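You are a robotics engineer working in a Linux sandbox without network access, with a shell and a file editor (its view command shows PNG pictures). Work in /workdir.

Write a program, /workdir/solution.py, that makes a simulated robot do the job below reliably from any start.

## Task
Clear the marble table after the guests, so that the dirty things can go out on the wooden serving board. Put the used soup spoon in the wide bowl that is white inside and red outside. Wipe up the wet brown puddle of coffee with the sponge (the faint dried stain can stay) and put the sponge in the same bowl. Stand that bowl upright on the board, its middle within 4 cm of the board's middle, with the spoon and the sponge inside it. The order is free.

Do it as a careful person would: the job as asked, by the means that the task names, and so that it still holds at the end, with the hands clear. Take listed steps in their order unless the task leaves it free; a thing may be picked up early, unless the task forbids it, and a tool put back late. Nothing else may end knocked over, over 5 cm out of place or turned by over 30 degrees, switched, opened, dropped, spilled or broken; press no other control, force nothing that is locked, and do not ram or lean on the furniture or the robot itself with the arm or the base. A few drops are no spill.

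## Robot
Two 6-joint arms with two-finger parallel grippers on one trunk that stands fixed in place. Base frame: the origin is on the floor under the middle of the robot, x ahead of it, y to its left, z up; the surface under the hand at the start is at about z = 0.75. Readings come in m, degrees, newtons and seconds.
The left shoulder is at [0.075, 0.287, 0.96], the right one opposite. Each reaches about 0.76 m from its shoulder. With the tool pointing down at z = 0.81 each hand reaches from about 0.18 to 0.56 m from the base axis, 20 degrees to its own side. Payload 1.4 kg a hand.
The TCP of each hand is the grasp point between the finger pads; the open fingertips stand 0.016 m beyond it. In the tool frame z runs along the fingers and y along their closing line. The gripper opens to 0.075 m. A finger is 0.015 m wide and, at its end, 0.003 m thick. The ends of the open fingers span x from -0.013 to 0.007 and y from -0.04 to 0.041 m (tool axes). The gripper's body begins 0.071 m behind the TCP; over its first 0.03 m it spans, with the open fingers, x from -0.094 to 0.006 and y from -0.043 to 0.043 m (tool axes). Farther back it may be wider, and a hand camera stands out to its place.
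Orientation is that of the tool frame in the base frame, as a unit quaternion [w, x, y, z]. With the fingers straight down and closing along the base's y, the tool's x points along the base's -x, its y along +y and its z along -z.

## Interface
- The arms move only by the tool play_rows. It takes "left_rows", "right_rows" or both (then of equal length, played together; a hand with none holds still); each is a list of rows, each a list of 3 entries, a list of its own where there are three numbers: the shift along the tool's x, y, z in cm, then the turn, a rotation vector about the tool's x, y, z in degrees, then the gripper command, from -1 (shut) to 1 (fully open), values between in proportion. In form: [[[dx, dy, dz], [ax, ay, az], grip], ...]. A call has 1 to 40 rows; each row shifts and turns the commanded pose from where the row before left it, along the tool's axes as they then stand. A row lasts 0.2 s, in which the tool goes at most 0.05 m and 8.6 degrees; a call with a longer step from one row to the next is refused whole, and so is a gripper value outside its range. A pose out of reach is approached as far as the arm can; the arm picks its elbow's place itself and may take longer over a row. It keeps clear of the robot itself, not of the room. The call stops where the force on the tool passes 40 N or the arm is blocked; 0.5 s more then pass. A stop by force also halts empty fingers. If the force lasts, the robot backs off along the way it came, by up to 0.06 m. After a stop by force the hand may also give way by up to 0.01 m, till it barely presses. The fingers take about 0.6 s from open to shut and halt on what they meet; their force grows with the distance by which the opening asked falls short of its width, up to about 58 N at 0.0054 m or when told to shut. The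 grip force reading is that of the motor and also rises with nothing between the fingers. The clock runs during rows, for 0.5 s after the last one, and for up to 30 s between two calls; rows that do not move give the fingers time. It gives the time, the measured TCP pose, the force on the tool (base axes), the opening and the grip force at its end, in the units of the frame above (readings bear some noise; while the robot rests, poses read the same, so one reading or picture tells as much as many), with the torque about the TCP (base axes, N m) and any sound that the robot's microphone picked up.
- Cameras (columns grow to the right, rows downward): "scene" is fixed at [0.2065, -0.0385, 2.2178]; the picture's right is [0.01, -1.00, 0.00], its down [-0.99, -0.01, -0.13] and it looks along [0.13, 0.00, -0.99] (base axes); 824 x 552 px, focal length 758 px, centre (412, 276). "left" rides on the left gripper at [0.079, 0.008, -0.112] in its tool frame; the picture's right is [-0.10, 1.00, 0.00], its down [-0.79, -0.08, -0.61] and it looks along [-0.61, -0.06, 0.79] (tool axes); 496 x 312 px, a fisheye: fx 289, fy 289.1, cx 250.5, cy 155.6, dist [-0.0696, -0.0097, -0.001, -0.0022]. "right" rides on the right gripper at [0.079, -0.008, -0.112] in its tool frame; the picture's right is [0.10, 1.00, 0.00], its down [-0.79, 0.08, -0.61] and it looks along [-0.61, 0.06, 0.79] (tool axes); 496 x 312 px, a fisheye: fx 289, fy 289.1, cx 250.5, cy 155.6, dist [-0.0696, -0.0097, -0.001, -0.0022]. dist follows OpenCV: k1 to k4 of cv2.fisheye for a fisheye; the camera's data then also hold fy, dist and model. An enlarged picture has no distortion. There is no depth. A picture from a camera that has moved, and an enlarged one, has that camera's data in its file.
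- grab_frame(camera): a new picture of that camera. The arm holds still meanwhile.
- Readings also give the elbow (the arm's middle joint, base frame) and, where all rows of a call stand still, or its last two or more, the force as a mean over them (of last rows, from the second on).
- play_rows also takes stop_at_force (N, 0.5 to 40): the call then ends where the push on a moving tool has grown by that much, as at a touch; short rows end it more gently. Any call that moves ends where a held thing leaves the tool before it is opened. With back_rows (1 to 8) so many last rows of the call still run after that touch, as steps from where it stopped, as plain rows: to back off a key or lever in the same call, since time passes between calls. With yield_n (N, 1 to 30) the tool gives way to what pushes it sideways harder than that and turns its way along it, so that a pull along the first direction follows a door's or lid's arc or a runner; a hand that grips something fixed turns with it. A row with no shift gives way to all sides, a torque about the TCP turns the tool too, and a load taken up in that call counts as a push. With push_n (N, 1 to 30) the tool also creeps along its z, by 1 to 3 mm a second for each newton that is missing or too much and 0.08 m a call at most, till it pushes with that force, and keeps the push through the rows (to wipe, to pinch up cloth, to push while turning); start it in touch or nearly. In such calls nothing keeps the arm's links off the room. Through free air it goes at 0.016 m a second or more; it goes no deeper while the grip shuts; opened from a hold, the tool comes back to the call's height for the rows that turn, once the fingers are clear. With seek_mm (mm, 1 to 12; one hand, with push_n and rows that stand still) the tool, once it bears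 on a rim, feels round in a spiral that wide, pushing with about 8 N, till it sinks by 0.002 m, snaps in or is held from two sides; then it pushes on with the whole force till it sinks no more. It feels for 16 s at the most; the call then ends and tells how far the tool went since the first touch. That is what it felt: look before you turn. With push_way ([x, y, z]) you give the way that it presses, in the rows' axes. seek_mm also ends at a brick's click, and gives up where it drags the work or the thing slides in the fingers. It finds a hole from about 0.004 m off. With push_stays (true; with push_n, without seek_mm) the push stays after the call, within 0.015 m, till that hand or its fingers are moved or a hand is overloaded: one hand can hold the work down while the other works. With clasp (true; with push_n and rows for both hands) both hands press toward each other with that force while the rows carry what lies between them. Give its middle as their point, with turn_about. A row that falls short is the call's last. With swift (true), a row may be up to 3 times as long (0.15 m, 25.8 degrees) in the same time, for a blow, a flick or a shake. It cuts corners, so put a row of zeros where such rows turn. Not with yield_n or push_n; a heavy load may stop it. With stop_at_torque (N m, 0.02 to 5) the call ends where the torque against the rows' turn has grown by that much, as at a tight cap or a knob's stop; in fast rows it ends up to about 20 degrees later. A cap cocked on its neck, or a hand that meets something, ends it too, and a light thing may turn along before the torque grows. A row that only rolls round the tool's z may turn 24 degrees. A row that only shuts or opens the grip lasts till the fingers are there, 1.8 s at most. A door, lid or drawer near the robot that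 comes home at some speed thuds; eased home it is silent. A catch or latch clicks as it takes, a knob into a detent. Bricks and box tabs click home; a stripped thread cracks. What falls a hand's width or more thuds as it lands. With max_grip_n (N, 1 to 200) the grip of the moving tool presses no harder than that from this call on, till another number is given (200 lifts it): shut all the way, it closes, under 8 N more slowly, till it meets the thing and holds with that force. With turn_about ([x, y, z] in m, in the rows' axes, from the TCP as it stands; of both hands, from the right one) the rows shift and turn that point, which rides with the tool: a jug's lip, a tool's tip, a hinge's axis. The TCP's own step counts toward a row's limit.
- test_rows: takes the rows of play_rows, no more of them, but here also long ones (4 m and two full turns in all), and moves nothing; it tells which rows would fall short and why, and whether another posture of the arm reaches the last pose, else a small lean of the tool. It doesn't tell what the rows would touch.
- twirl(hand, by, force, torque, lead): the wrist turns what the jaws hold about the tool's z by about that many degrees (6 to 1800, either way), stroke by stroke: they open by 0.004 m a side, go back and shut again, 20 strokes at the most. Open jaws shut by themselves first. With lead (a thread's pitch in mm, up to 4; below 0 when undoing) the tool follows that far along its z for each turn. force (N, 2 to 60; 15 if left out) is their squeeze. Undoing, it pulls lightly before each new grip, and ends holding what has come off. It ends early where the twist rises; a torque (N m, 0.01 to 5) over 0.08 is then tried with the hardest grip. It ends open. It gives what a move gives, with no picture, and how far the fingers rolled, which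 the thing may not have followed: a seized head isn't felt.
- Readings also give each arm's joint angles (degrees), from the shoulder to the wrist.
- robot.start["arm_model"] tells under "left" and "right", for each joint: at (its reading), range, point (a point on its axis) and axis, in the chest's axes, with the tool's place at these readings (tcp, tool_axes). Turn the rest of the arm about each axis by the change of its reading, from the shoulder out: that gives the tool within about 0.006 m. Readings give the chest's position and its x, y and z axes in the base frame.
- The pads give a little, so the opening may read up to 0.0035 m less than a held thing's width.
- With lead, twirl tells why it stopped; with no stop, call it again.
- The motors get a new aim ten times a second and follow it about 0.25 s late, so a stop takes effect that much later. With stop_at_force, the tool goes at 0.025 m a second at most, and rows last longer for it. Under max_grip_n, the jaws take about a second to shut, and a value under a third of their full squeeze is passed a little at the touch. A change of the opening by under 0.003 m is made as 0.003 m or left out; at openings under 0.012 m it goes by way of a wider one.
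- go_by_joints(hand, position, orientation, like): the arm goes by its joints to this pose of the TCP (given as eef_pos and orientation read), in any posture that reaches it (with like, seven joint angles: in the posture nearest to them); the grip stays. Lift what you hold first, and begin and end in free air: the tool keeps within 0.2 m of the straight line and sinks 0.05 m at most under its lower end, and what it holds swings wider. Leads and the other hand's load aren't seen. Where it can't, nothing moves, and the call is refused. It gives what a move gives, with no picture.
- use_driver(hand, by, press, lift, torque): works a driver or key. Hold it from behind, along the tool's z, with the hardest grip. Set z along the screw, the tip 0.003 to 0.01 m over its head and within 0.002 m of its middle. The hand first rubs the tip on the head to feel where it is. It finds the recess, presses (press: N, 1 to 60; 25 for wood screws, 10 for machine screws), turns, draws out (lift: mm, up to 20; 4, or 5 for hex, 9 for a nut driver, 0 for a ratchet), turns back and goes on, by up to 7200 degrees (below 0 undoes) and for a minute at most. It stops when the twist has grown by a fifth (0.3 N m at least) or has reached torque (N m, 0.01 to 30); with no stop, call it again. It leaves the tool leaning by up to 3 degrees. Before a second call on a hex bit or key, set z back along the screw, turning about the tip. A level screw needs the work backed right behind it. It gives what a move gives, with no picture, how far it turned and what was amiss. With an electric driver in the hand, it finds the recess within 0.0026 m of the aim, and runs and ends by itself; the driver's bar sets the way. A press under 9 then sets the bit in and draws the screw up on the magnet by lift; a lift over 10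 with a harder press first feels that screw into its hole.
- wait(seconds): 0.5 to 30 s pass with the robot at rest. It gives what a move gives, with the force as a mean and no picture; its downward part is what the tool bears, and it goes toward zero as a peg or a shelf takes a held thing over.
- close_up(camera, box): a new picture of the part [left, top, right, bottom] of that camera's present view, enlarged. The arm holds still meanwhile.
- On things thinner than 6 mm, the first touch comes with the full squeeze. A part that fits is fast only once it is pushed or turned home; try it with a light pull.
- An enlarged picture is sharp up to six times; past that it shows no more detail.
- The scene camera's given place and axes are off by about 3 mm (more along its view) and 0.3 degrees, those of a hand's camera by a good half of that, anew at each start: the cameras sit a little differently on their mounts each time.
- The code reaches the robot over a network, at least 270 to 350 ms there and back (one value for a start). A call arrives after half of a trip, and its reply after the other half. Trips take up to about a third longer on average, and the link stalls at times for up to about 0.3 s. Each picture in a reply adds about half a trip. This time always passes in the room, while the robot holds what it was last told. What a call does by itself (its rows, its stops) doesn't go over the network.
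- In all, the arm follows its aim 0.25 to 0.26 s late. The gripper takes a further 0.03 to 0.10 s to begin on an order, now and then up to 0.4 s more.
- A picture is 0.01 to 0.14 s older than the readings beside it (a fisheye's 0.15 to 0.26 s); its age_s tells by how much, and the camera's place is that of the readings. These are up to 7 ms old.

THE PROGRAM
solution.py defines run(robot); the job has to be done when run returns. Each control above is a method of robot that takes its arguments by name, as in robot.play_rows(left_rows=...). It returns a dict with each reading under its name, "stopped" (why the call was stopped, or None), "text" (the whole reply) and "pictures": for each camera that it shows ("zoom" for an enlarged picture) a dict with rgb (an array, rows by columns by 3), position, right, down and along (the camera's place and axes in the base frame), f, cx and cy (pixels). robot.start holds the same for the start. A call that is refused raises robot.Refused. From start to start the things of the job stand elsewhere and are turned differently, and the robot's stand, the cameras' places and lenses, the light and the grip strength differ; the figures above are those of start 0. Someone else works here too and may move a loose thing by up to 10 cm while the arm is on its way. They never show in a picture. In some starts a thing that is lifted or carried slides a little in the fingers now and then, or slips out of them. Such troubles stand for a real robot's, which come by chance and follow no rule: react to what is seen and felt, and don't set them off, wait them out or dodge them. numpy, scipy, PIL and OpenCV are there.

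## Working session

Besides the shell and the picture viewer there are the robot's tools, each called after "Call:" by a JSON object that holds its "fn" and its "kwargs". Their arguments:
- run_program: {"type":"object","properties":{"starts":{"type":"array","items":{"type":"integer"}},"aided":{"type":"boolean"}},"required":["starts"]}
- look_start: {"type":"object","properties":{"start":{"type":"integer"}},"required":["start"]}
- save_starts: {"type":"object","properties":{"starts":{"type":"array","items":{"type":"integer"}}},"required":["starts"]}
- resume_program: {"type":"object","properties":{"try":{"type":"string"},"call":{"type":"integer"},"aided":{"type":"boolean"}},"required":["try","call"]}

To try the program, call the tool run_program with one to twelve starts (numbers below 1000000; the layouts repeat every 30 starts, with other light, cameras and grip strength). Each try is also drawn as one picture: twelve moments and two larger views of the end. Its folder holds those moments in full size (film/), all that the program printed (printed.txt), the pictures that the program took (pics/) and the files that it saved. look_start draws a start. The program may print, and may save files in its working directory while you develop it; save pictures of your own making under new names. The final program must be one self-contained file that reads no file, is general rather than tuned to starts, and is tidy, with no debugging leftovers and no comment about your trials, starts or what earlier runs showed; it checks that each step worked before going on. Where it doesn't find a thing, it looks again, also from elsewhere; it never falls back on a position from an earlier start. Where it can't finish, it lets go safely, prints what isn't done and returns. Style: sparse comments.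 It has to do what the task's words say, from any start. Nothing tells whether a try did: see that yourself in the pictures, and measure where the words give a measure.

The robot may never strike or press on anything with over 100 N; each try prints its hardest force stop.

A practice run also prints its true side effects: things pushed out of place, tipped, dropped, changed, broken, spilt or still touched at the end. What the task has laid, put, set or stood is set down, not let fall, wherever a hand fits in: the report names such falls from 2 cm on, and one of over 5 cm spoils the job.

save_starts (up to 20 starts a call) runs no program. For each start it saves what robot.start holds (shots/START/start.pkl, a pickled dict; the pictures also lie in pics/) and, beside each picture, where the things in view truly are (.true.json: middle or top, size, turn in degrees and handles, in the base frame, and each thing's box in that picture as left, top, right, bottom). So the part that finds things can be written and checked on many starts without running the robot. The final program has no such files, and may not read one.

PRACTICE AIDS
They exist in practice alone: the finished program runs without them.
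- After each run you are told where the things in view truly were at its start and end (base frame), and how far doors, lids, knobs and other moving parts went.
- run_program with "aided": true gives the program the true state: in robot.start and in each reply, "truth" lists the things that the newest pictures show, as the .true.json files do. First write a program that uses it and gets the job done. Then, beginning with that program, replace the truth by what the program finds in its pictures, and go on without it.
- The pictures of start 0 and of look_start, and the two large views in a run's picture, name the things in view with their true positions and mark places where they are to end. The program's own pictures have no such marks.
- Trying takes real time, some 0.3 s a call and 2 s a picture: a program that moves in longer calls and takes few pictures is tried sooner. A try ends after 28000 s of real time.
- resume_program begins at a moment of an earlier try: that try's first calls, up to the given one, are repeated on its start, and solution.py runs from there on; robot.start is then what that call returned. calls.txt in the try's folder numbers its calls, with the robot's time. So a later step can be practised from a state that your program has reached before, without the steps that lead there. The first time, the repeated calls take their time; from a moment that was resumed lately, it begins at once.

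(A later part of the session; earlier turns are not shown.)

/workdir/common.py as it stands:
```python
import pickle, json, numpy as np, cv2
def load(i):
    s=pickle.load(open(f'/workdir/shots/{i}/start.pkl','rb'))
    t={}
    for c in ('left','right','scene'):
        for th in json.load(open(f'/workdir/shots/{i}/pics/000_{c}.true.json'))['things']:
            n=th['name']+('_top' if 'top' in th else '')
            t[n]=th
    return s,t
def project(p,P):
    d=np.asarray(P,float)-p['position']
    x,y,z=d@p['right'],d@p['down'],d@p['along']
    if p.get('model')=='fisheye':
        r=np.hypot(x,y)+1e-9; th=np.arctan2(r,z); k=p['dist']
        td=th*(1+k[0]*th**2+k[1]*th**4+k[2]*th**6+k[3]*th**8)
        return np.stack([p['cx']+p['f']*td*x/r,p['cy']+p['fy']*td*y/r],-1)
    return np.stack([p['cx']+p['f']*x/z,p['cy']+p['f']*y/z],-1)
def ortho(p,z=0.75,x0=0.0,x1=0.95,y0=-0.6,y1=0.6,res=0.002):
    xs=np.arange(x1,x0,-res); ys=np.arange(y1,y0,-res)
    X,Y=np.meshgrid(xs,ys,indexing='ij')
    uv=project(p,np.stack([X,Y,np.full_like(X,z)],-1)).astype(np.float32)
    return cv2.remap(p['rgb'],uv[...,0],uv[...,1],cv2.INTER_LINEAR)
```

View /workdir/view/ortho0.png

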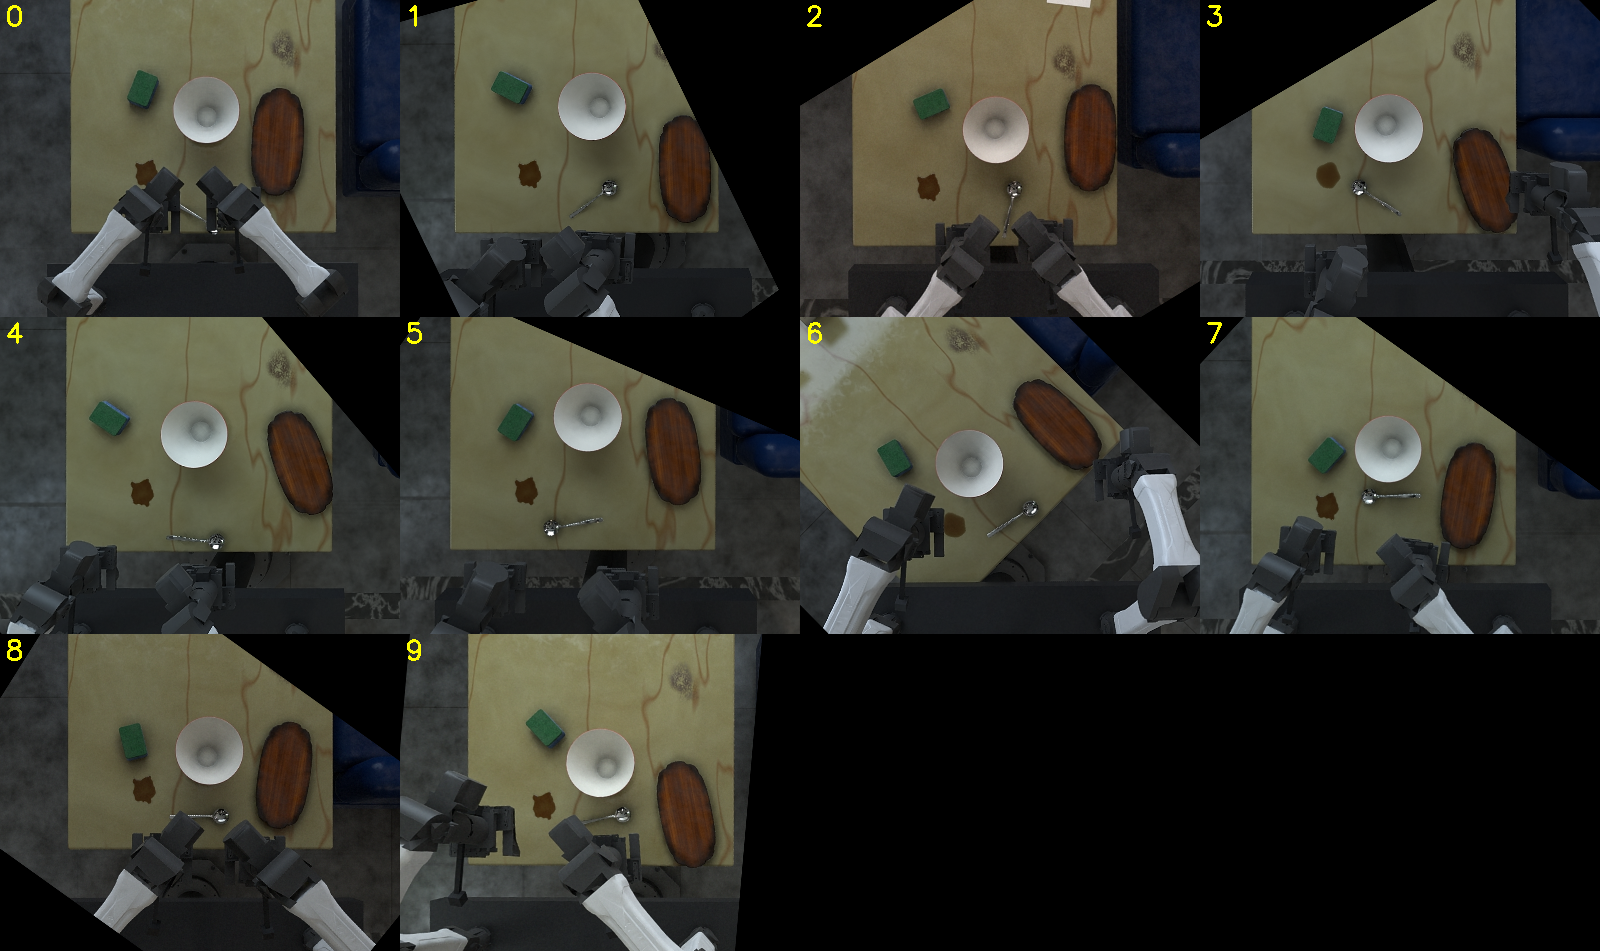

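View /workdir/view/ortho10.png

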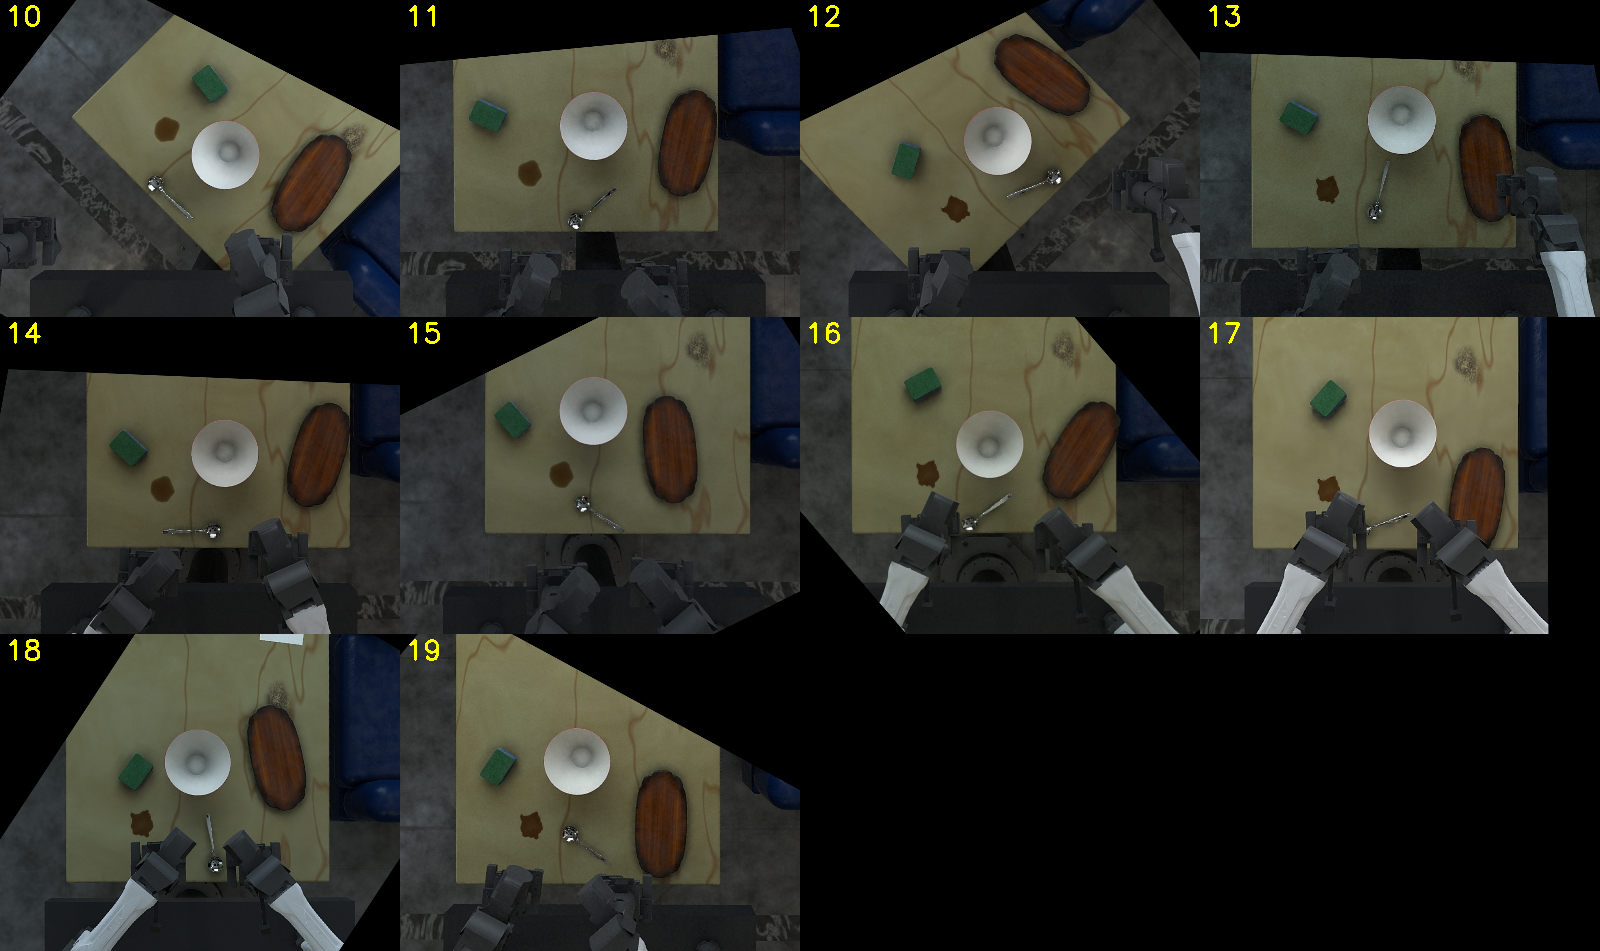

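```bash
cd /workdir; cat > kin.py <<'E'
import numpy as np
from scipy.spatial.transform import Rotation as Rot
def quat2R(q): return Rot.from_quat([q[1],q[2],q[3],q[0]]).as_matrix()
def R2quat(R):
    q=Rot.from_matrix(R).as_quat(); return [float(q[3]),float(q[0]),float(q[1]),float(q[2])]
def rv(v): return Rot.from_rotvec(v).as_matrix()
def fk(m,q,chest=np.array([0,0,0.96])):
    R=np.eye(3); t=np.zeros(3); pts=[]
    for i in range(7):
        a=np.array(m['axis'][i]); p=np.array(m['point'][i])
        pts.append(R@p+t+chest)
        if np.linalg.norm(a)<0.5: continue
        Ri=rv(a/np.linalg.norm(a)*np.radians(q[i]-m['at'][i]))
        t=t+R@(p-Ri@p); R=R@Ri
    return R@np.array(m['tcp'])+t+chest, R@np.array(m['tool_axes']).T, pts
E
python3 -c "
from common import *; from kin import *
np.set_printoptions(precision=4,suppress=True)
for i in (0,3,10):
  s,t=load(i)
  for h in ('left','right'):
    m=s['arm_model'][h]
    print(h,m['at'],m['range'])
    for q in ([0,0,0,90,0,90,0],[0,0,0,90,90,90,0],[0,10,0,90,90,90,0],[0,0,0,100,90,90,0],[0,0,0,90,90,100,0],[0,0,0,90,90,90,10],[10,0,0,90,90,90,0]):
        p,R,pts=fk(m,q); print(q,p,R[:,0],R[:,2], pts[3],pts[4]) if i==0 else None
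"
cat > solution.py <<'E'
import numpy as np, pickle
from scipy.spatial.transform import Rotation as Rot
def quat2R(q): return Rot.from_quat([q[1],q[2],q[3],q[0]]).as_matrix()
def show(tag,r):
    print('---',tag,'t',r['time'],'stopped',r['stopped'],'pics',list(r.get('pictures',{})))
    for h in ('left','right'):
        print('  ',h,r.get(h+'_eef_pos'),r.get(h+'_orientation'),r.get(h+'_ft_force'),r.get(h+'_joint angles'))
def proj(p,P):
    d=np.asarray(P,float)-p['position']
    return p['cx']+p['f']*(d@p['right'])/(d@p['along']),p['cy']+p['f']*(d@p['down'])/(d@p['along'])
def run(robot):
    s=robot.start
    print(s['truth'])
    r=robot.play_rows(left_rows=[[[0,3,0],[0,0,0],1]]*8,right_rows=[[[0,-3,0],[0,0,0],1]]*8)
    print(r['text']); print(r.keys())
    show('out',r)
    for k in range(3):
        r=robot.play_rows(left_rows=[[[0,0,0],[0,0,0],1]]*2); show('zero',r)
    for k in range(4):
        r=robot.play_rows(left_rows=[[[-1,0,0],[0,0,0],1]]*1); show('fwd1',r)
    for k in range(4):
        r=robot.play_rows(left_rows=[[[0,0,.2],[0,0,0],1]]*1); show('down.2',r)
    for k in range(4):
        r=robot.play_rows(left_rows=[[[0,0,-.2],[0,0,0],1]]*1); show('up.2',r)
    r=robot.test_rows(left_rows=[[[-30,0,20],[0,0,0],1]]); print(r)
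    r=robot.grab_frame(camera='scene'); print(r['text']); print(r.keys())
    p=r['pictures']['scene']
    for th in r['truth']:
        c=th.get('centre')
        if c is None: continue
        u,v=proj(p,c)
        z=robot.close_up(camera='scene',box=[int(u-69),int(v-46),int(u+69),int(v+46)])
        print(th['name'],z['text'],{k:(v if k!='rgb' else v.shape) for k,v in z['pictures']['zoom'].items()})
    z=robot.close_up(camera='left',box=[150,20,350,150])
    print(z['text'],{k:(v if k!='rgb' else v.shape) for k,v in z['pictures']['zoom'].items()})
    r=robot.wait(seconds=1); print(r['text'])
E
```

```text
left [39.2, 7.22, 0.0, 86.35, 86.4, 90.4, 38.91] [[-148.0, 173.0], [-88.0, 118.0], [0.0, 0.0], [2.0, 175.0], [-88.0, 88.0], [2.0, 178.0], [-118.0, 118.0]]
[0, 0, 0, 90, 0, 90, 0] [0.5653 0.3    1.24  ] [-0.0002 -0.     -1.    ] [ 1.      0.     -0.0002] [0.08  0.3   1.224] [0.325 0.3   1.284]
[0, 0, 0, 90, 90, 90, 0] [0.281  0.3    1.0437] [-1.     -0.0001  0.0002] [-0.0002 -0.     -1.    ] [0.08  0.3   1.224] [0.325 0.3   1.284]
[0, 10, 0, 90, 90, 90, 0] [0.2925 0.3    1.0075] [-0.9848 -0.0001  0.1739] [-0.1739 -0.0001 -0.9848] [0.1258 0.3    1.22  ] [0.3775 0.3    1.2365]
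[0, 0, 0, 100, 90, 90, 0] [0.2466 0.3    1.0115] [-0.9848 -0.0001  0.1739] [-0.1739 -0.0001 -0.9848] [0.08  0.3   1.224] [0.3317 0.3    1.2405]
[0, 0, 0, 90, 90, 100, 0] [0.281  0.3288 1.0462] [-1.     -0.0001  0.0002] [-0.0003  0.1736 -0.9848] [0.08  0.3   1.224] [0.325 0.3   1.284]
[0, 0, 0, 90, 90, 90, 10] [0.2817 0.2923 1.0437] [-0.9848 -0.1737  0.0002] [-0.0002 -0.     -1.    ] [0.08  0.3   1.224] [0.325 0.3   1.284]
[10, 0, 0, 90, 90, 90, 0] [0.2776 0.2616 1.0437] [-0.9848  0.1736  0.0002] [-0.0002 -0.     -1.    ] [0.0797 0.2965 1.224 ] [0.321 0.254 1.284]
right [41.32, 12.04, 0.0, 80.68, 87.29, 89.7, 41.15] [[-148.0, 173.0], [-88.0, 118.0], [0.0, 0.0], [2.0, 175.0], [-88.0, 88.0], [2.0, 178.0], [-118.0, 118.0]]
[0, 0, 0, 90, 0, 90, 0] [ 0.5653 -0.2999  1.24  ] [ 0.     -0.0001 -1.    ] [1.     0.0001 0.    ] [ 0.08  -0.3    1.224] [ 0.325  -0.2999  1.284 ]
[0, 0, 0, 90, 90, 90, 0] [ 0.281  -0.3     1.0438] [-1.     -0.0001 -0.    ] [ 0.      0.0001 -1.    ] [ 0.08  -0.3    1.224] [ 0.325  -0.2999  1.284 ]
[0, 10, 0, 90, 90, 90, 0] [ 0.2925 -0.3     1.0076] [-0.9848 -0.0001  0.1736] [-0.1736  0.0001 -0.9848] [ 0.1259 -0.3     1.22  ] [ 0.3776 -0.2999  1.2365]
[0, 0, 0, 100, 90, 90, 0] [ 0.2467 -0.3     1.0116] [-0.9848 -0.0001  0.1736] [-0.1736  0.0001 -0.9848] [ 0.08  -0.3    1.224] [ 0.3317 -0.2999  1.2406]
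[0, 0, 0, 90, 90, 100, 0] [ 0.281  -0.3288  1.0463] [-1.     -0.0001 -0.    ] [ 0.0001 -0.1736 -0.9848] [ 0.08  -0.3    1.224] [ 0.325  -0.2999  1.284 ]
[0, 0, 0, 90, 90, 90, 10] [ 0.2817 -0.2923  1.0438] [-0.9848  0.1735 -0.    ] [ 0.      0.0001 -1.    ] [ 0.08  -0.3    1.224] [ 0.325  -0.2999  1.284 ]
[10, 0, 0, 90, 90, 90, 0] [ 0.2777 -0.2616  1.0438] [-0.9848 -0.1738 -0.    ] [ 0.      0.0001 -1.    ] [ 0.0797 -0.2965  1.224 ] [ 0.321  -0.2539  1.284 ]
left [24.4, 4.79, 0.0, 89.12, 86.14, 90.28, 24.21] [[-148.0, 173.0], [-88.0, 118.0], [0.0, 0.0], [2.0, 175.0], [-88.0, 88.0], [2.0, 178.0], [-118.0, 118.0]]
right [0.21, 26.82, 0.0, 93.34, 60.24, 90.35, -0.31] [[-148.0, 173.0], [-88.0, 118.0], [0.0, 0.0], [2.0, 175.0], [-88.0, 88.0], [2.0, 178.0], [-118.0, 118.0]]
left [0.23, 4.63, 0.0, 89.5, 85.83, 90.44, -0.22] [[-148.0, 173.0], [-88.0, 118.0], [0.0, 0.0], [2.0, 175.0], [-88.0, 88.0], [2.0, 178.0], [-118.0, 118.0]]
right [22.79, 2.19, 0.0, 91.98, 85.99, 89.71, 22.57] [[-148.0, 173.0], [-88.0, 118.0], [0.0, 0.0], [2.0, 175.0], [-88.0, 88.0], [2.0, 178.0], [-118.0, 118.0]]
```

Call:
{"fn": "run_program", "kwargs": {"starts": [1], "aided": true}}

```text
start 1: the program ran to its end; ended at 23 s after 24 calls; force stops 0; side effects: dish sponge was laid on the spill, not wiped over it; picture: runs/002_start1/film.png
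truly, at the start (base frame, m): soup spoon middle [0.352, 0.027, 0.759], turned -54.0 degrees; noodle bowl middle [0.628, 0.006, 0.792], turned 126.0 degrees; sponge middle [0.688, 0.264, 0.766]; wooden serving board top [0.446, -0.249, 0.768], turned 2.0 degrees; wooden serving board middle [0.446, -0.249, 0.759], turned 2.0 degrees
truly, at the end (base frame, m): soup spoon middle [0.352, 0.027, 0.759], turned -54.0 degrees; noodle bowl middle [0.628, 0.006, 0.792], turned 126.0 degrees; sponge middle [0.688, 0.264, 0.766]; wooden serving board top [0.446, -0.249, 0.768], turned 2.0 degrees; wooden serving board middle [0.446, -0.249, 0.759], turned 2.0 degrees
0.32, 0.154, 0.018], 'yaw': 2.0, 'tilt': 0, 'foot_top_z': [0.75, 0.768]}], 'pictures': {}}
taken
dict_keys(['stopped', 'text', 'taken', 'truth', 'pictures'])
soup spoon 5.97 times; it has an f, cx and cy of its own {'position': array([ 0.5724, -0.2877,  1.8242]), 'right': array([0.8998, 0.4364, 0.    ]), 'down': array([ 0.4113, -0.8481, -0.334 ]), 'along': array([-0.1458,  0.3005, -0.9426]), 'f': 4527.8, 'cx': 656.8, 'cy': 287.9, 'age_s': 0.068, 'rgb': (552, 824, 3)}
noodle bowl 5.97 times; it has an f, cx and cy of its own {'position': array([ 0.5724, -0.2877,  1.8242]), 'right': array([0.8998, 0.4364, 0.    ]), 'down': array([ 0.4113, -0.8481, -0.334 ]), 'along': array([-0.1458,  0.3005, -0.9426]), 'f': 4527.8, 'cx': -352.3, 'cy': -231.5, 'age_s': 0.053, 'rgb': (552, 824, 3)}
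sponge 5.97 times; it has an f, cx and cy of its own {'position': array([ 0.5724, -0.2877,  1.8242]), 'right': array([0.8998, 0.4364, 0.    ]), 'down': array([ 0.4113, -0.8481, -0.334 ]), 'along': array([-0.1458,  0.3005, -0.9426]), 'f': 4527.8, 'cx': -949.4, 'cy': 544.7, 'age_s': 0.054, 'rgb': (552, 824, 3)}
wooden serving board 5.97 times; it has an f, cx and cy of its own {'position': array([ 0.5724, -0.2877,  1.8242]), 'right': array([0.8998, 0.4364, 0.    ]), 'down': array([ 0.4113, -0.8481, -0.334 ]), 'along': array([-0.1458,  0.3005, -0.9426]), 'f': 4527.8, 'cx': 841.9, 'cy': -906.3, 'age_s': 0.066, 'rgb': (552, 824, 3)}
2.12 times; it has an f, cx and cy of its own {'position': array([0.2113, 0.3534, 1.137 ]), 'right': array([0.1017, 0.9948, 0.0019]), 'down': array([ 0.7902, -0.0819,  0.6073]), 'along': array([ 0.6043, -0.0602, -0.7944]), 'f': 612.7, 'cx': 249.2, 'cy': 421.9, 'age_s': 0.228, 'rgb': (496, 496, 3)}
time: 23.2
left_eef_pos: [0.291, 0.3461, 1.0242]
left_orientation: [-0.002, 0.003, 1.0, 0.002]
left_ft_force: [-2.7, 1.3, -1.9]
left_mean force: [-2.81, 0.26, -2.22]
left_ft_torque: [0.04, 0.0, -0.02]
left_width: 0.075
left_grip_force: 0.0
left_joint angles: [-9.4, 2.3, 0.0, 92.3, 85.6, 90.2, -9.6]
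left_elbow: [0.0901, 0.3051, 1.224]
right_eef_pos: [0.2599, -0.3301, 1.0274]
right_orientation: [0.003, 0.0, 1.0, -0.006]
right_ft_force: [-0.2, 0.8, -1.6]
right_mean force: [-0.81, 0.89, -0.91]
right_ft_torque: [-0.07, 0.03, -0.03]
right_width: 0.075
right_grip_force: 0.1
right_joint angles: [-6.6, -5.2, 0.0, 98.7, 86.2, 90.6, -6.6]
right_elbow: [0.056, -0.3001, 1.2229]
chest position: [0.0001, 0.0, 0.9601]
chest axes: [[1.0, 0.0, 0.0], [0.0, 1.0, 0.0], [0.0, 0.0, 1.0]]
```

```bash
cd /workdir; ls runs runs/002_start1 runs/002_start1/pics; cat runs/002_start1/calls.txt; cut -c1-400 runs/002_start1/printed.txt | head -120
```

```text
runs:
002_start1

runs/002_start1:
calls.txt
film
film.png
pics
printed.txt
solution.py

runs/002_start1/pics:
000_left.json
000_left.png
000_right.json
000_right.png
000_scene.json
000_scene.png
021_scene.json
021_scene.png
022_zoom.json
022_zoom.png
023_zoom.json
023_zoom.png
024_zoom.json
024_zoom.png
025_zoom.json
025_zoom.png
026_zoom.json
026_zoom.png
1 2.3 s play_rows
2 3.5 s play_rows
3 4.7 s play_rows
4 6.0 s play_rows
5 7.0 s play_rows
6 8.0 s play_rows
7 9.0 s play_rows
8 10.0 s play_rows
9 11.1 s play_rows
10 12.1 s play_rows
11 13.1 s play_rows
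12 14.1 s play_rows
13 15.1 s play_rows
14 16.1 s play_rows
15 17.2 s play_rows
16 18.2 s play_rows
17 18.5 s test_rows
18 18.8 s grab_frame
19 19.3 s close_up
20 19.8 s close_up
21 20.3 s close_up
22 20.7 s close_up
23 21.2 s close_up
24 23.2 s wait
[{'name': 'soup spoon', 'centre': [0.352, 0.027, 0.759], 'size': [0.177, 0.045, 0.018], 'yaw': -54.0, 'tilt': 0, 'foot_top_z': [0.75, 0.768], 'handles': [[0.337, 0.047, 0.759]]}, {'name': 'noodle bowl', 'centre': [0.628, 0.006, 0.792], 'size': [0.19, 0.187, 0.085], 'yaw': 126.0, 'tilt': 0, 'foot_top_z': [0.75, 0.835]}, {'name': 'sponge', 'centre': [0.688, 0.264, 0.766], 'corners': [[0.694, 0.21, 0
time: 2.3
left_eef_pos: [0.2529, 0.3465, 1.0251]
left_orientation: [-0.003, 0.001, 1.0, 0.003]
left_ft_force: [-4.1, -1.8, -4.3]
left_ft_torque: [0.08, -0.03, 0.04]
left_width: 0.075
left_grip_force: 0.1
left_joint angles: [-10.8, -5.7, 0.0, 99.8, 86.2, 90.4, -10.9]
left_elbow: [0.0541, 0.2992, 1.2229]
right_eef_pos: [0.2598, -0.3294, 1.0271]
right_orientation: [0.002, 0.0, 1.0, -0.006]
right_ft_force: [-2.1, 1.9, -2.0]
right_ft_torque: [-0.08, -0.04, -0.06]
right_width: 0.075
right_grip_force: 0.1
right_joint angles: [-6.4, -5.2, 0.0, 98.8, 86.2, 90.7, -6.4]
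right_elbow: [0.056, -0.3, 1.2229]
left joints allow a turn about the tool's z of: [80.0, -110.0]
right joints allow a turn about the tool's z of: [100.0, -90.0]
chest position: [0.0001, 0.0, 0.9601]
chest axes: [[1.0, 0.0, 0.0], [0.0, 1.0, 0.0], [0.0, 0.0, 1.0]]
dict_keys(['stopped', 'text', 'time', 'left_eef_pos', 'left_orientation', 'left_ft_force', 'left_ft_torque', 'left_width', 'left_grip_force', 'left_joint angles', 'left_elbow', 'right_eef_pos', 'right_orientation', 'right_ft_force', 'right_ft_torque', 'right_width', 'right_grip_force', 'right_joint angles', 'right_elbow', "left joints allow a turn about the tool's z of", "right joints allow a turn
--- out t 2.3 stopped None pics []
   left [0.2529, 0.3465, 1.0251] [-0.003, 0.001, 1.0, 0.003] [-4.1, -1.8, -4.3] [-10.8, -5.7, 0.0, 99.8, 86.2, 90.4, -10.9]
   right [0.2598, -0.3294, 1.0271] [0.002, 0.0, 1.0, -0.006] [-2.1, 1.9, -2.0] [-6.4, -5.2, 0.0, 98.8, 86.2, 90.7, -6.4]
--- zero t 3.5 stopped None pics []
   left [0.2531, 0.3462, 1.0251] [-0.003, 0.001, 1.0, 0.002] [-2.2, -0.9, -3.5] [-10.8, -5.7, 0.0, 99.8, 86.2, 90.3, -10.9]
   right [0.2597, -0.3299, 1.0272] [0.002, -0.001, 1.0, -0.006] [-1.2, 1.5, -1.8] [-6.5, -5.3, 0.0, 98.8, 86.2, 90.7, -6.6]
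--- zero t 4.7 stopped None pics []
   left [0.2531, 0.3463, 1.0251] [-0.003, 0.001, 1.0, 0.002] [-2.9, -0.9, -1.1] [-10.8, -5.7, 0.0, 99.8, 86.2, 90.3, -10.9]
   right [0.2597, -0.3299, 1.0272] [0.002, -0.001, 1.0, -0.006] [-1.2, 1.2, -1.3] [-6.5, -5.2, 0.0, 98.8, 86.2, 90.7, -6.6]
--- zero t 6.0 stopped None pics []
   left [0.2531, 0.3463, 1.0251] [-0.003, 0.001, 1.0, 0.002] [-3.6, -2.1, -2.5] [-10.8, -5.7, 0.0, 99.7, 86.2, 90.3, -10.9]
   right [0.2598, -0.3299, 1.0272] [0.002, 0.0, 1.0, -0.006] [-1.1, 1.2, -1.7] [-6.6, -5.2, 0.0, 98.8, 86.2, 90.7, -6.6]
--- fwd1 t 7.0 stopped None pics []
   left [0.2612, 0.3466, 1.0245] [-0.005, 0.003, 1.0, 0.002] [-1.8, 0.2, -2.0] [-10.6, -3.7, 0.0, 98.1, 86.2, 90.3, -10.8]
   right [0.2598, -0.3299, 1.0272] [0.002, 0.0, 1.0, -0.006] [-0.4, 1.6, -1.3] [-6.6, -5.2, 0.0, 98.8, 86.2, 90.7, -6.6]
--- fwd1 t 8.0 stopped None pics []
   left [0.2695, 0.3468, 1.0243] [-0.006, 0.003, 1.0, 0.001] [-3.1, 1.2, -1.6] [-10.2, -1.8, 0.0, 96.4, 86.1, 90.3, -10.5]
   right [0.2597, -0.33, 1.0272] [0.002, 0.0, 1.0, -0.006] [-1.4, 1.3, -0.6] [-6.6, -5.2, 0.0, 98.8, 86.2, 90.7, -6.6]
--- fwd1 t 9.0 stopped None pics []
   left [0.2789, 0.3479, 1.0244] [-0.006, 0.003, 1.0, 0.001] [-4.7, 0.3, -3.4] [-10.1, 0.2, 0.0, 94.3, 86.1, 90.2, -10.4]
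   right [0.2597, -0.33, 1.0272] [0.002, 0.0, 1.0, -0.006] [-1.1, 0.6, -0.8] [-6.6, -5.2, 0.0, 98.8, 86.2, 90.7, -6.6]
--- fwd1 t 10.0 stopped None pics []
   left [0.2886, 0.3465, 1.0242] [-0.007, 0.003, 1.0, 0.001] [-4.0, -0.5, -2.8] [-9.5, 2.3, 0.0, 92.3, 86.1, 90.2, -9.8]
   right [0.2597, -0.33, 1.0272] [0.003, 0.0, 1.0, -0.006] [-0.5, 0.7, -1.1] [-6.6, -5.2, 0.0, 98.8, 86.2, 90.7, -6.6]
--- down.2 t 11.1 stopped None pics []
   left [0.2902, 0.347, 1.0238] [-0.003, 0.003, 1.0, 0.002] [-0.1, 0.6, 0.2] [-9.6, 2.3, 0.0, 92.4, 85.6, 90.2, -9.9]
   right [0.2597, -0.33, 1.0272] [0.003, 0.0, 1.0, -0.006] [-0.8, 0.9, -0.6] [-6.6, -5.2, 0.0, 98.7, 86.2, 90.6, -6.6]
--- down.2 t 12.1 stopped None pics []
   left [0.2911, 0.3472, 1.023] [-0.001, 0.003, 1.0, 0.002] [0.3, 1.1, 1.6] [-9.6, 2.3, 0.0, 92.5, 85.3, 90.2, -9.8]
   right [0.2598, -0.33, 1.0272] [0.003, 0.0, 1.0, -0.006] [-0.2, 0.4, -1.5] [-6.6, -5.2, 0.0, 98.7, 86.2, 90.6, -6.6]
--- down.2 t 13.1 stopped None pics []
   left [0.2914, 0.3471, 1.0209] [-0.002, 0.002, 1.0, 0.002] [1.3, 1.6, 1.5] [-9.5, 2.3, 0.0, 93.0, 84.9, 90.2, -9.8]
   right [0.2598, -0.33, 1.0273] [0.003, 0.0, 1.0, -0.006] [-0.7, 0.8, -1.4] [-6.6, -5.2, 0.0, 98.7, 86.2, 90.6, -6.6]
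--- down.2 t 14.1 stopped None pics []
   left [0.2913, 0.3466, 1.0184] [-0.003, 0.003, 1.0, 0.002] [0.5, 0.3, 0.7] [-9.4, 2.3, 0.0, 93.6, 84.4, 90.2, -9.7]
   right [0.2598, -0.33, 1.0273] [0.003, 0.0, 1.0, -0.006] [-1.7, 1.8, -1.2] [-6.6, -5.2, 0.0, 98.7, 86.2, 90.6, -6.6]
--- up.2 t 15.1 stopped None pics []
   left [0.2912, 0.3464, 1.0184] [-0.003, 0.003, 1.0, 0.002] [-1.3, 1.0, -1.2] [-9.4, 2.3, 0.0, 93.6, 84.4, 90.2, -9.7]
   right [0.2598, -0.33, 1.0273] [0.003, 0.0, 1.0, -0.006] [-0.9, -0.5, -0.9] [-6.6, -5.2, 0.0, 98.7, 86.2, 90.6, -6.6]
--- up.2 t 16.1 stopped None pics []
   left [0.2907, 0.3464, 1.0196] [-0.003, 0.003, 1.0, 0.001] [-3.5, -0.3, -1.6] [-9.4, 2.3, 0.0, 93.3, 84.8, 90.2, -9.7]
   right [0.2598, -0.33, 1.0273] [0.003, 0.0, 1.0, -0.006] [0.0, 1.3, -1.6] [-6.6, -5.2, 0.0, 98.7, 86.2, 90.6, -6.6]
--- up.2 t 17.2 stopped None pics []
   left [0.291, 0.3463, 1.0213] [-0.003, 0.003, 1.0, 0.002] [-2.7, 0.0, -1.4] [-9.4, 2.3, 0.0, 92.9, 85.2, 90.2, -9.7]
   right [0.2598, -0.3301, 1.0273] [0.003, 0.0, 1.0, -0.006] [-0.6, 1.3, -0.8] [-6.6, -5.2, 0.0, 98.7, 86.2, 90.6, -6.6]
--- up.2 t 18.2 stopped None pics []
   left [0.2908, 0.3462, 1.024] [-0.003, 0.003, 1.0, 0.002] [-2.5, 0.1, -2.6] [-9.4, 2.3, 0.0, 92.3, 85.6, 90.2, -9.7]
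   right [0.2598, -0.3301, 1.0273] [0.003, 0.0, 1.0, -0.006] [-0.6, 0.8, -1.4] [-6.6, -5.2, 0.0, 98.7, 86.2, 90.6, -6.6]
{'stopped': None, 'text': 'left hand would fall short: row 1 (row 1: joint 4 at its end (1 is at the shoulder); short by 0.078 m and 0.0 degrees; no clear posture reaches the last pose from here; it does with the tool turned by [0.0, -15.0, 0.0] degrees about the base axes)', 'left hand would fall short': 'row 1 (row 1: joint 4 at its end (1 is at the shoulder); short by 0.078 m and 0.0 degrees; n
taken
dict_keys(['stopped', 'text', 'taken', 'truth', 'pictures'])
soup spoon 5.97 times; it has an f, cx and cy of its own {'position': array([ 0.5724, -0.2877,  1.8242]), 'right': array([0.8998, 0.4364, 0.    ]), 'down': array([ 0.4113, -0.8481, -0.334 ]), 'along': array([-0.1458,  0.3005, -0.9426]), 'f': 4527.8, 'cx': 656.8, 'cy': 287.9, 'age_s': 0.068, 'rgb': (552, 824, 3)}
noodle bowl 5.97 times; it has an f, cx and cy of its own {'position': array([ 0.5724, -0.2877,  1.8242]), 'right': array([0.8998, 0.4364, 0.    ]), 'down': array([ 0.4113, -0.8481, -0.334 ]), 'along': array([-0.1458,  0.3005, -0.9426]), 'f': 4527.8, 'cx': -352.3, 'cy': -231.5, 'age_s': 0.053, 'rgb': (552, 824, 3)}
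sponge 5.97 times; it has an f, cx and cy of its own {'position': array([ 0.5724, -0.2877,  1.8242]), 'right': array([0.8998, 0.4364, 0.    ]), 'down': array([ 0.4113, -0.8481, -0.334 ]), 'along': array([-0.1458,  0.3005, -0.9426]), 'f': 4527.8, 'cx': -949.4, 'cy': 544.7, 'age_s': 0.054, 'rgb': (552, 824, 3)}
wooden serving board 5.97 times; it has an f, cx and cy of its own {'position': array([ 0.5724, -0.2877,  1.8242]), 'right': array([0.8998, 0.4364, 0.    ]), 'down': array([ 0.4113, -0.8481, -0.334 ]), 'along': array([-0.1458,  0.3005, -0.9426]), 'f': 4527.8, 'cx': 841.9, 'cy': -906.3, 'age_s': 0.066, 'rgb': (552, 824, 3)}
2.12 times; it has an f, cx and cy of its own {'position': array([0.2113, 0.3534, 1.137 ]), 'right': array([0.1017, 0.9948, 0.0019]), 'down': array([ 0.7902, -0.0819,  0.6073]), 'along': array([ 0.6043, -0.0602, -0.7944]), 'f': 612.7, 'cx': 249.2, 'cy': 421.9, 'age_s': 0.228, 'rgb': (496, 496, 3)}
time: 23.2
left_eef_pos: [0.291, 0.3461, 1.0242]
left_orientation: [-0.002, 0.003, 1.0, 0.002]
left_ft_force: [-2.7, 1.3, -1.9]
left_mean force: [-2.81, 0.26, -2.22]
left_ft_torque: [0.04, 0.0, -0.02]
left_width: 0.075
left_grip_force: 0.0
left_joint angles: [-9.4, 2.3, 0.0, 92.3, 85.6, 90.2, -9.6]
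left_elbow: [0.0901, 0.3051, 1.224]
right_eef_pos: [0.2599, -0.3301, 1.0274]
right_orientation: [0.003, 0.0, 1.0, -0.006]
right_ft_force: [-0.2, 0.8, -1.6]
right_mean force: [-0.81, 0.89, -0.91]
right_ft_torque: [-0.07, 0.03, -0.03]
right_width: 0.075
right_grip_force: 0.1
right_joint angles: [-6.6, -5.2, 0.0, 98.7, 86.2, 90.6, -6.6]
right_elbow: [0.056, -0.3001, 1.2229]
chest position: [0.0001, 0.0, 0.9601]
chest axes: [[1.0, 0.0, 0.0], [0.0, 1.0, 0.0], [0.0, 0.0, 1.0]]
```

View /workdir/runs/002_start1/film.png

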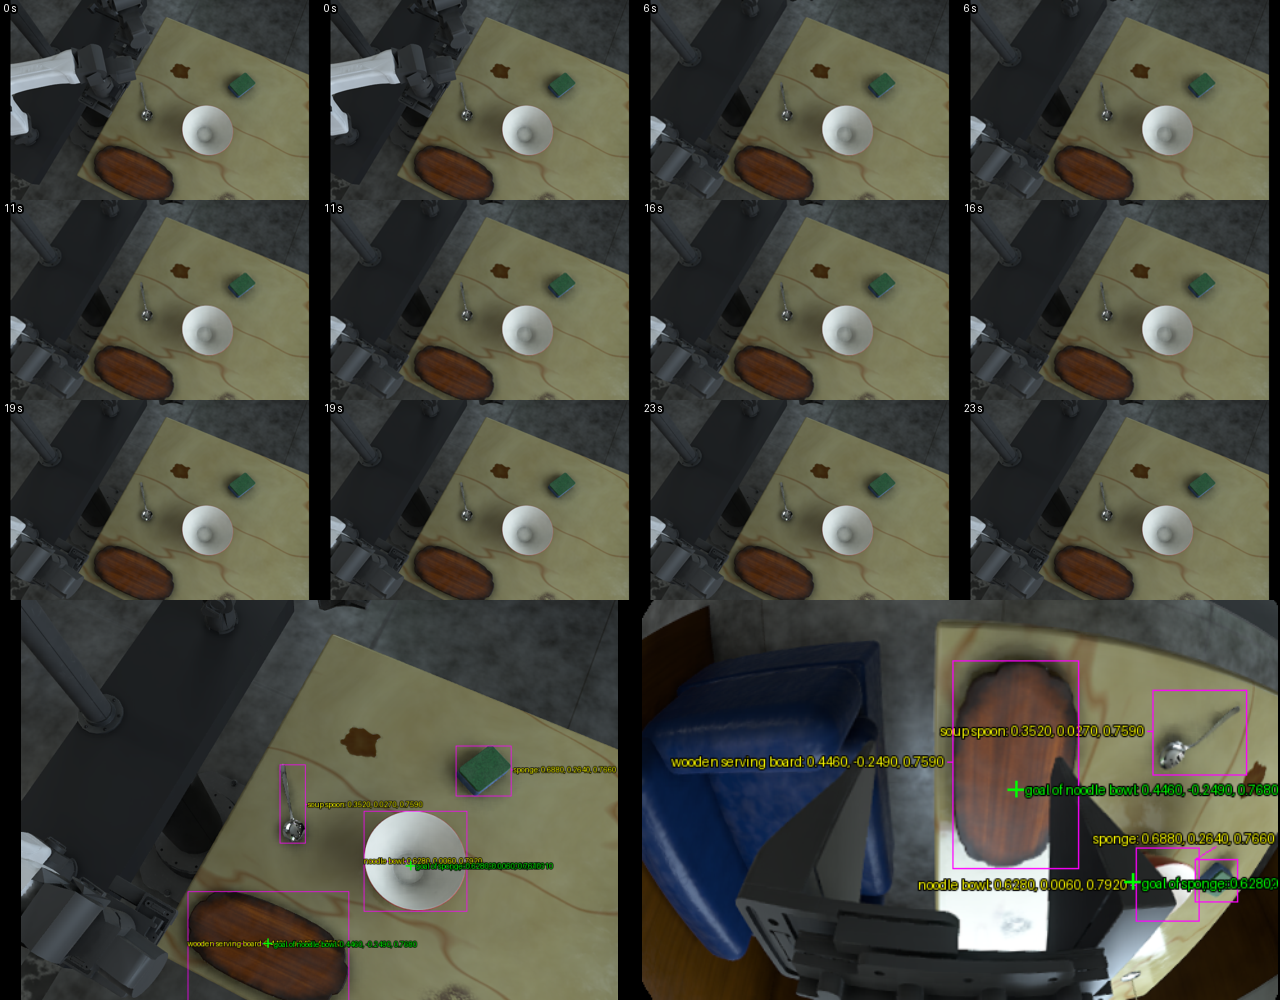

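```bash
cd /workdir; python3 -c "
import cv2,numpy as np
a=[cv2.imread(f'runs/002_start1/pics/0{i}_zoom.png') for i in (22,23,24,25)]
cv2.imwrite('view/z.png',np.vstack([np.hstack(a[:2]),np.hstack(a[2:])]))
from common import *
ims=[]
for i in (0,3,6,12,13,17):
    s,t=load(i)
    ims.append(np.vstack([s['pictures'][c]['rgb'][...,::-1] for c in ('left','right')]))
cv2.imwrite('view/h.png',np.vstack([np.hstack(ims[:3]),np.hstack(ims[3:])]))
"
```

```text
(no output)
```

View /workdir/view/z.png

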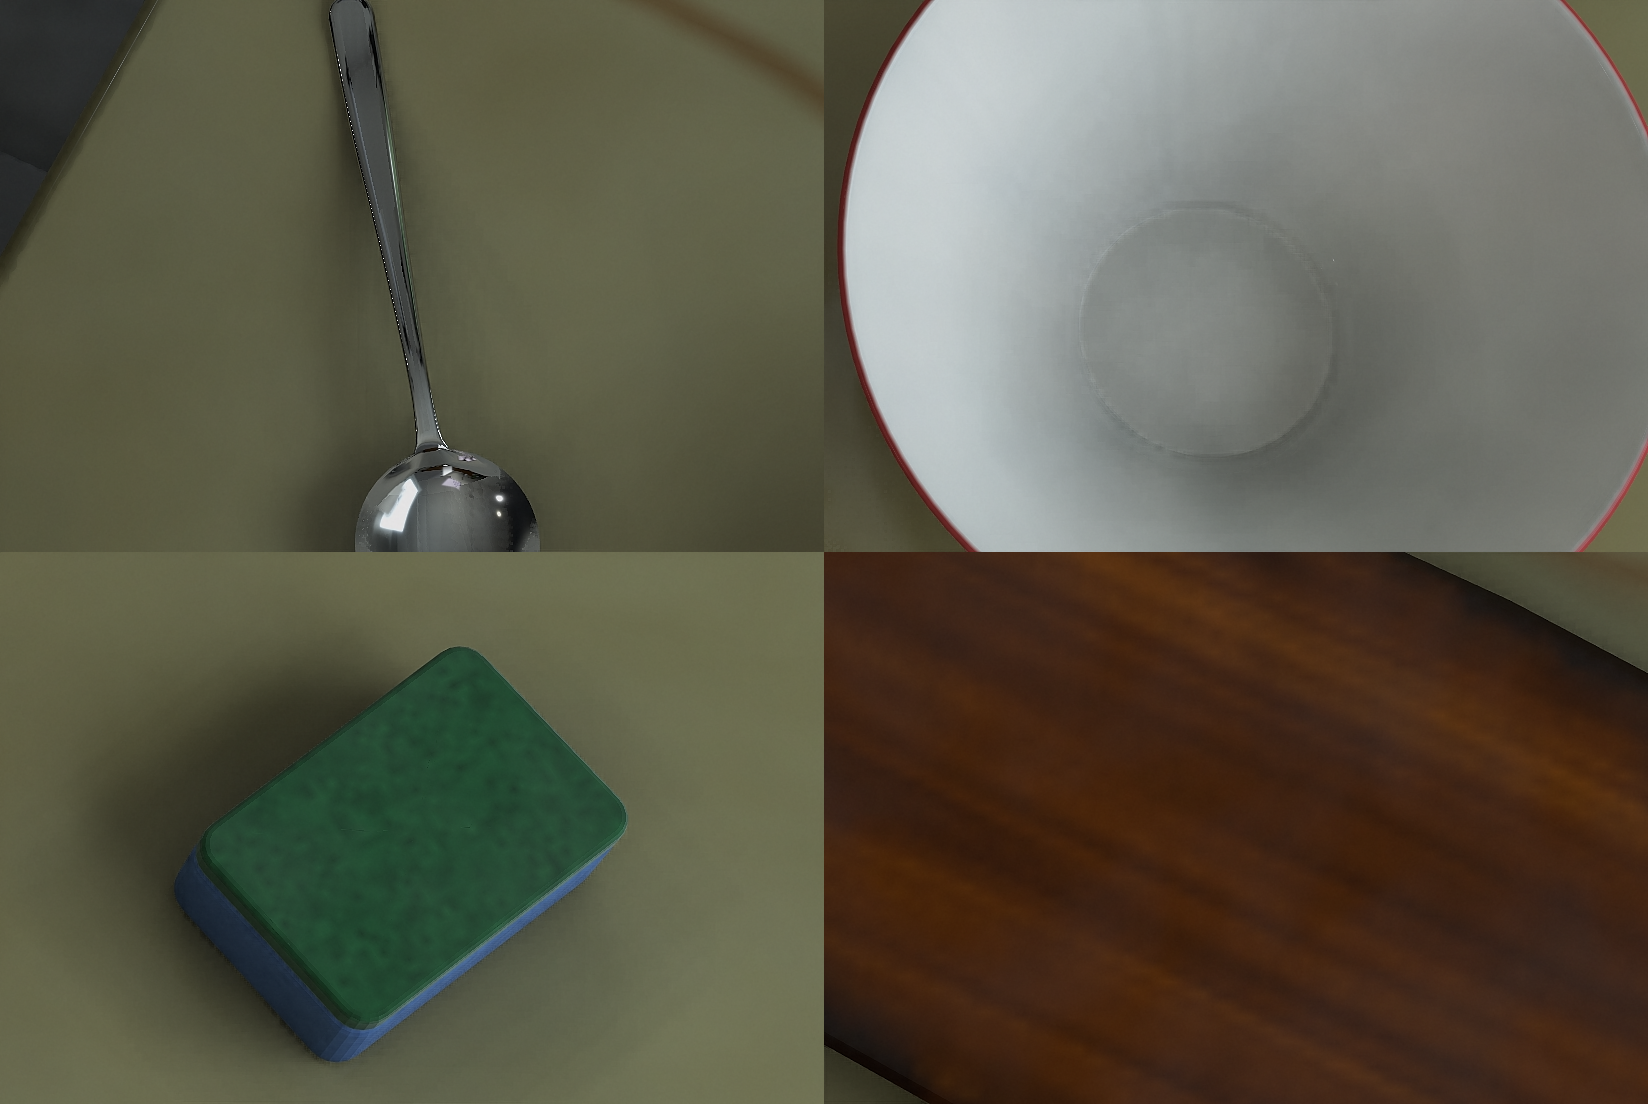

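View /workdir/view/h.png

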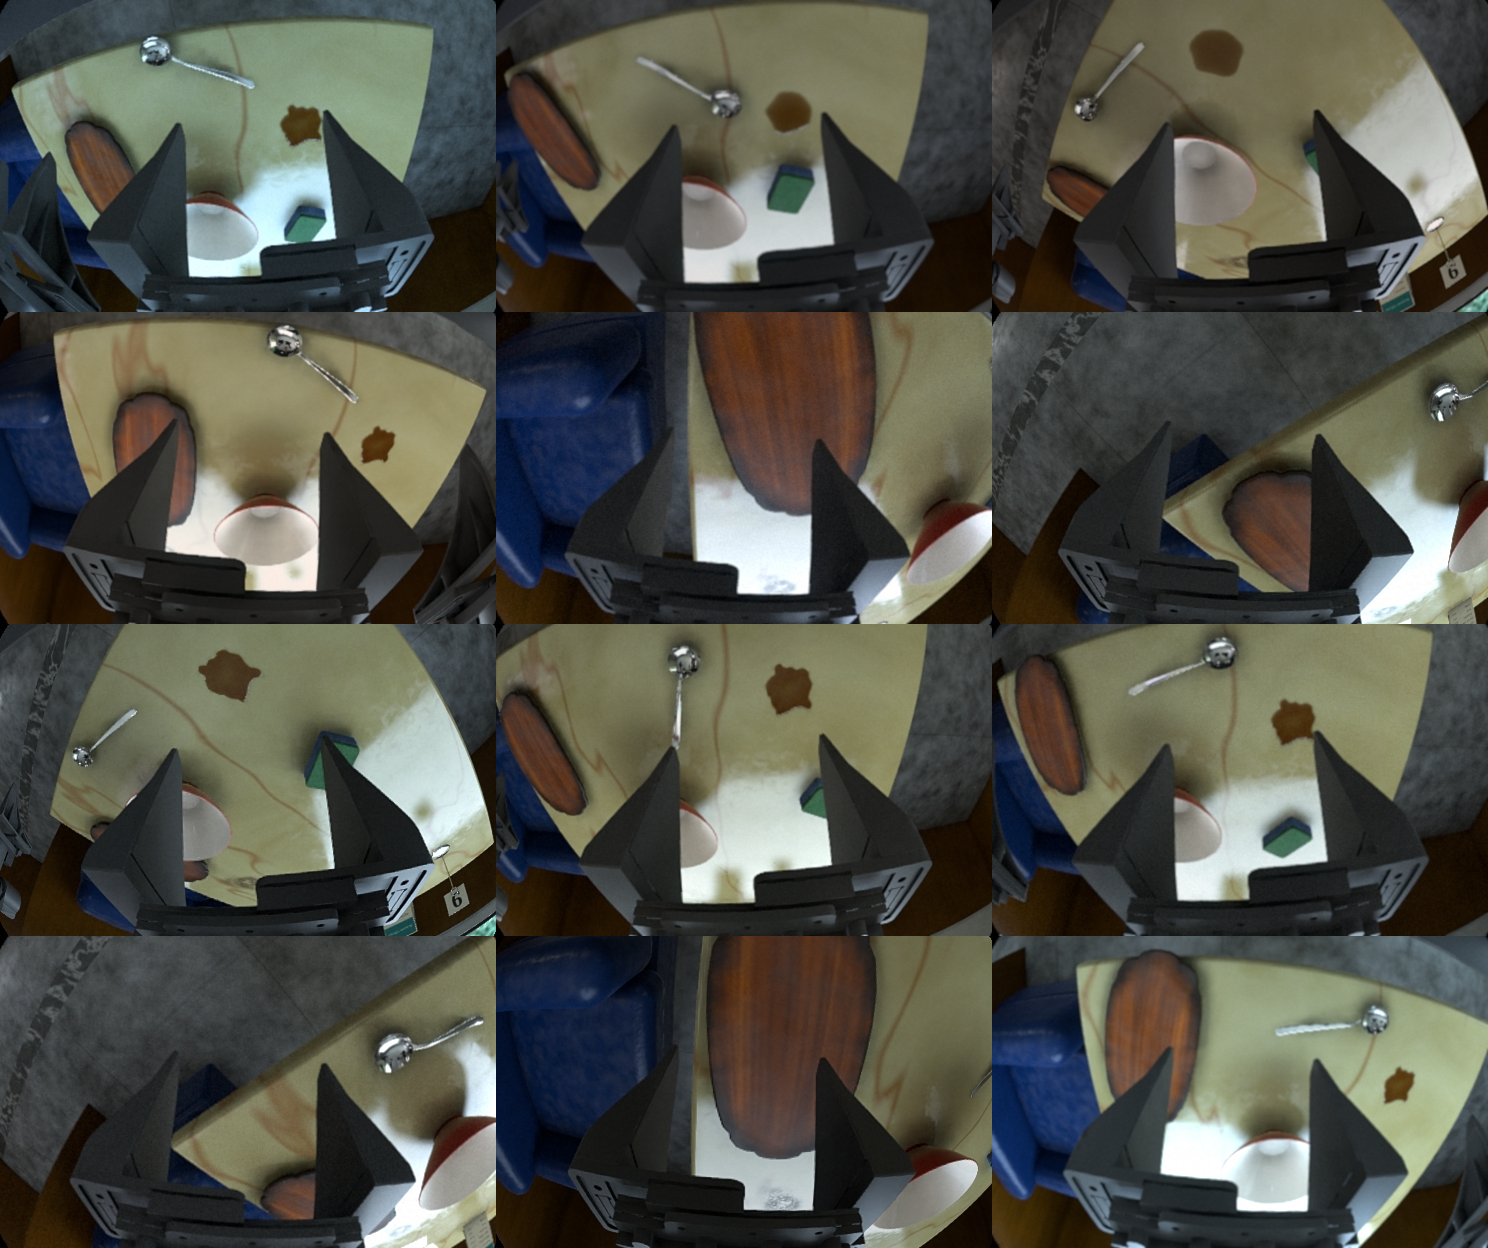

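```bash
cd /workdir; cat > ov.py <<'E'
from common import *
def models(t):
    out=[]
    a=np.linspace(0,2*np.pi,60)
    c=t['noodle bowl']['centre']
    out.append(np.stack([c[0]+.0945*np.cos(a),c[1]+.0945*np.sin(a),0*a+.835],1))
    out.append(np.stack([c[0]+.031*np.cos(a),c[1]+.031*np.sin(a),0*a+.761],1))
    k=np.array(t['sponge']['corners']); k[:,2]=.782; out.append(np.vstack([k,k[:1]]))
    s=t['soup spoon']; y=np.radians(s['yaw']); d=np.array([np.cos(y),np.sin(y),0]); c=np.array(s['centre'])
    out.append(np.array([c-.0885*d,c+.044*d])); out.append(c+.066*d+.0225*np.stack([np.cos(a),np.sin(a),0*a],1))
    return out
if __name__=='__main__':
  ims=[]
  for i in (0,3,6,12,13,17):
    s,t=load(i); col=[]
    for c in ('left','right'):
        p=s['pictures'][c]; im=p['rgb'][...,::-1].copy()
        for m in models(t):
            cv2.polylines(im,[np.round(project(p,m)).astype(np.int32)],False,(0,255,255),1)
        col.append(im)
    ims.append(np.vstack(col))
  cv2.imwrite('view/h.png',np.vstack([np.hstack(ims[:3]),np.hstack(ims[3:])]))
E
python3 ov.py
```

```text
(no output)
```

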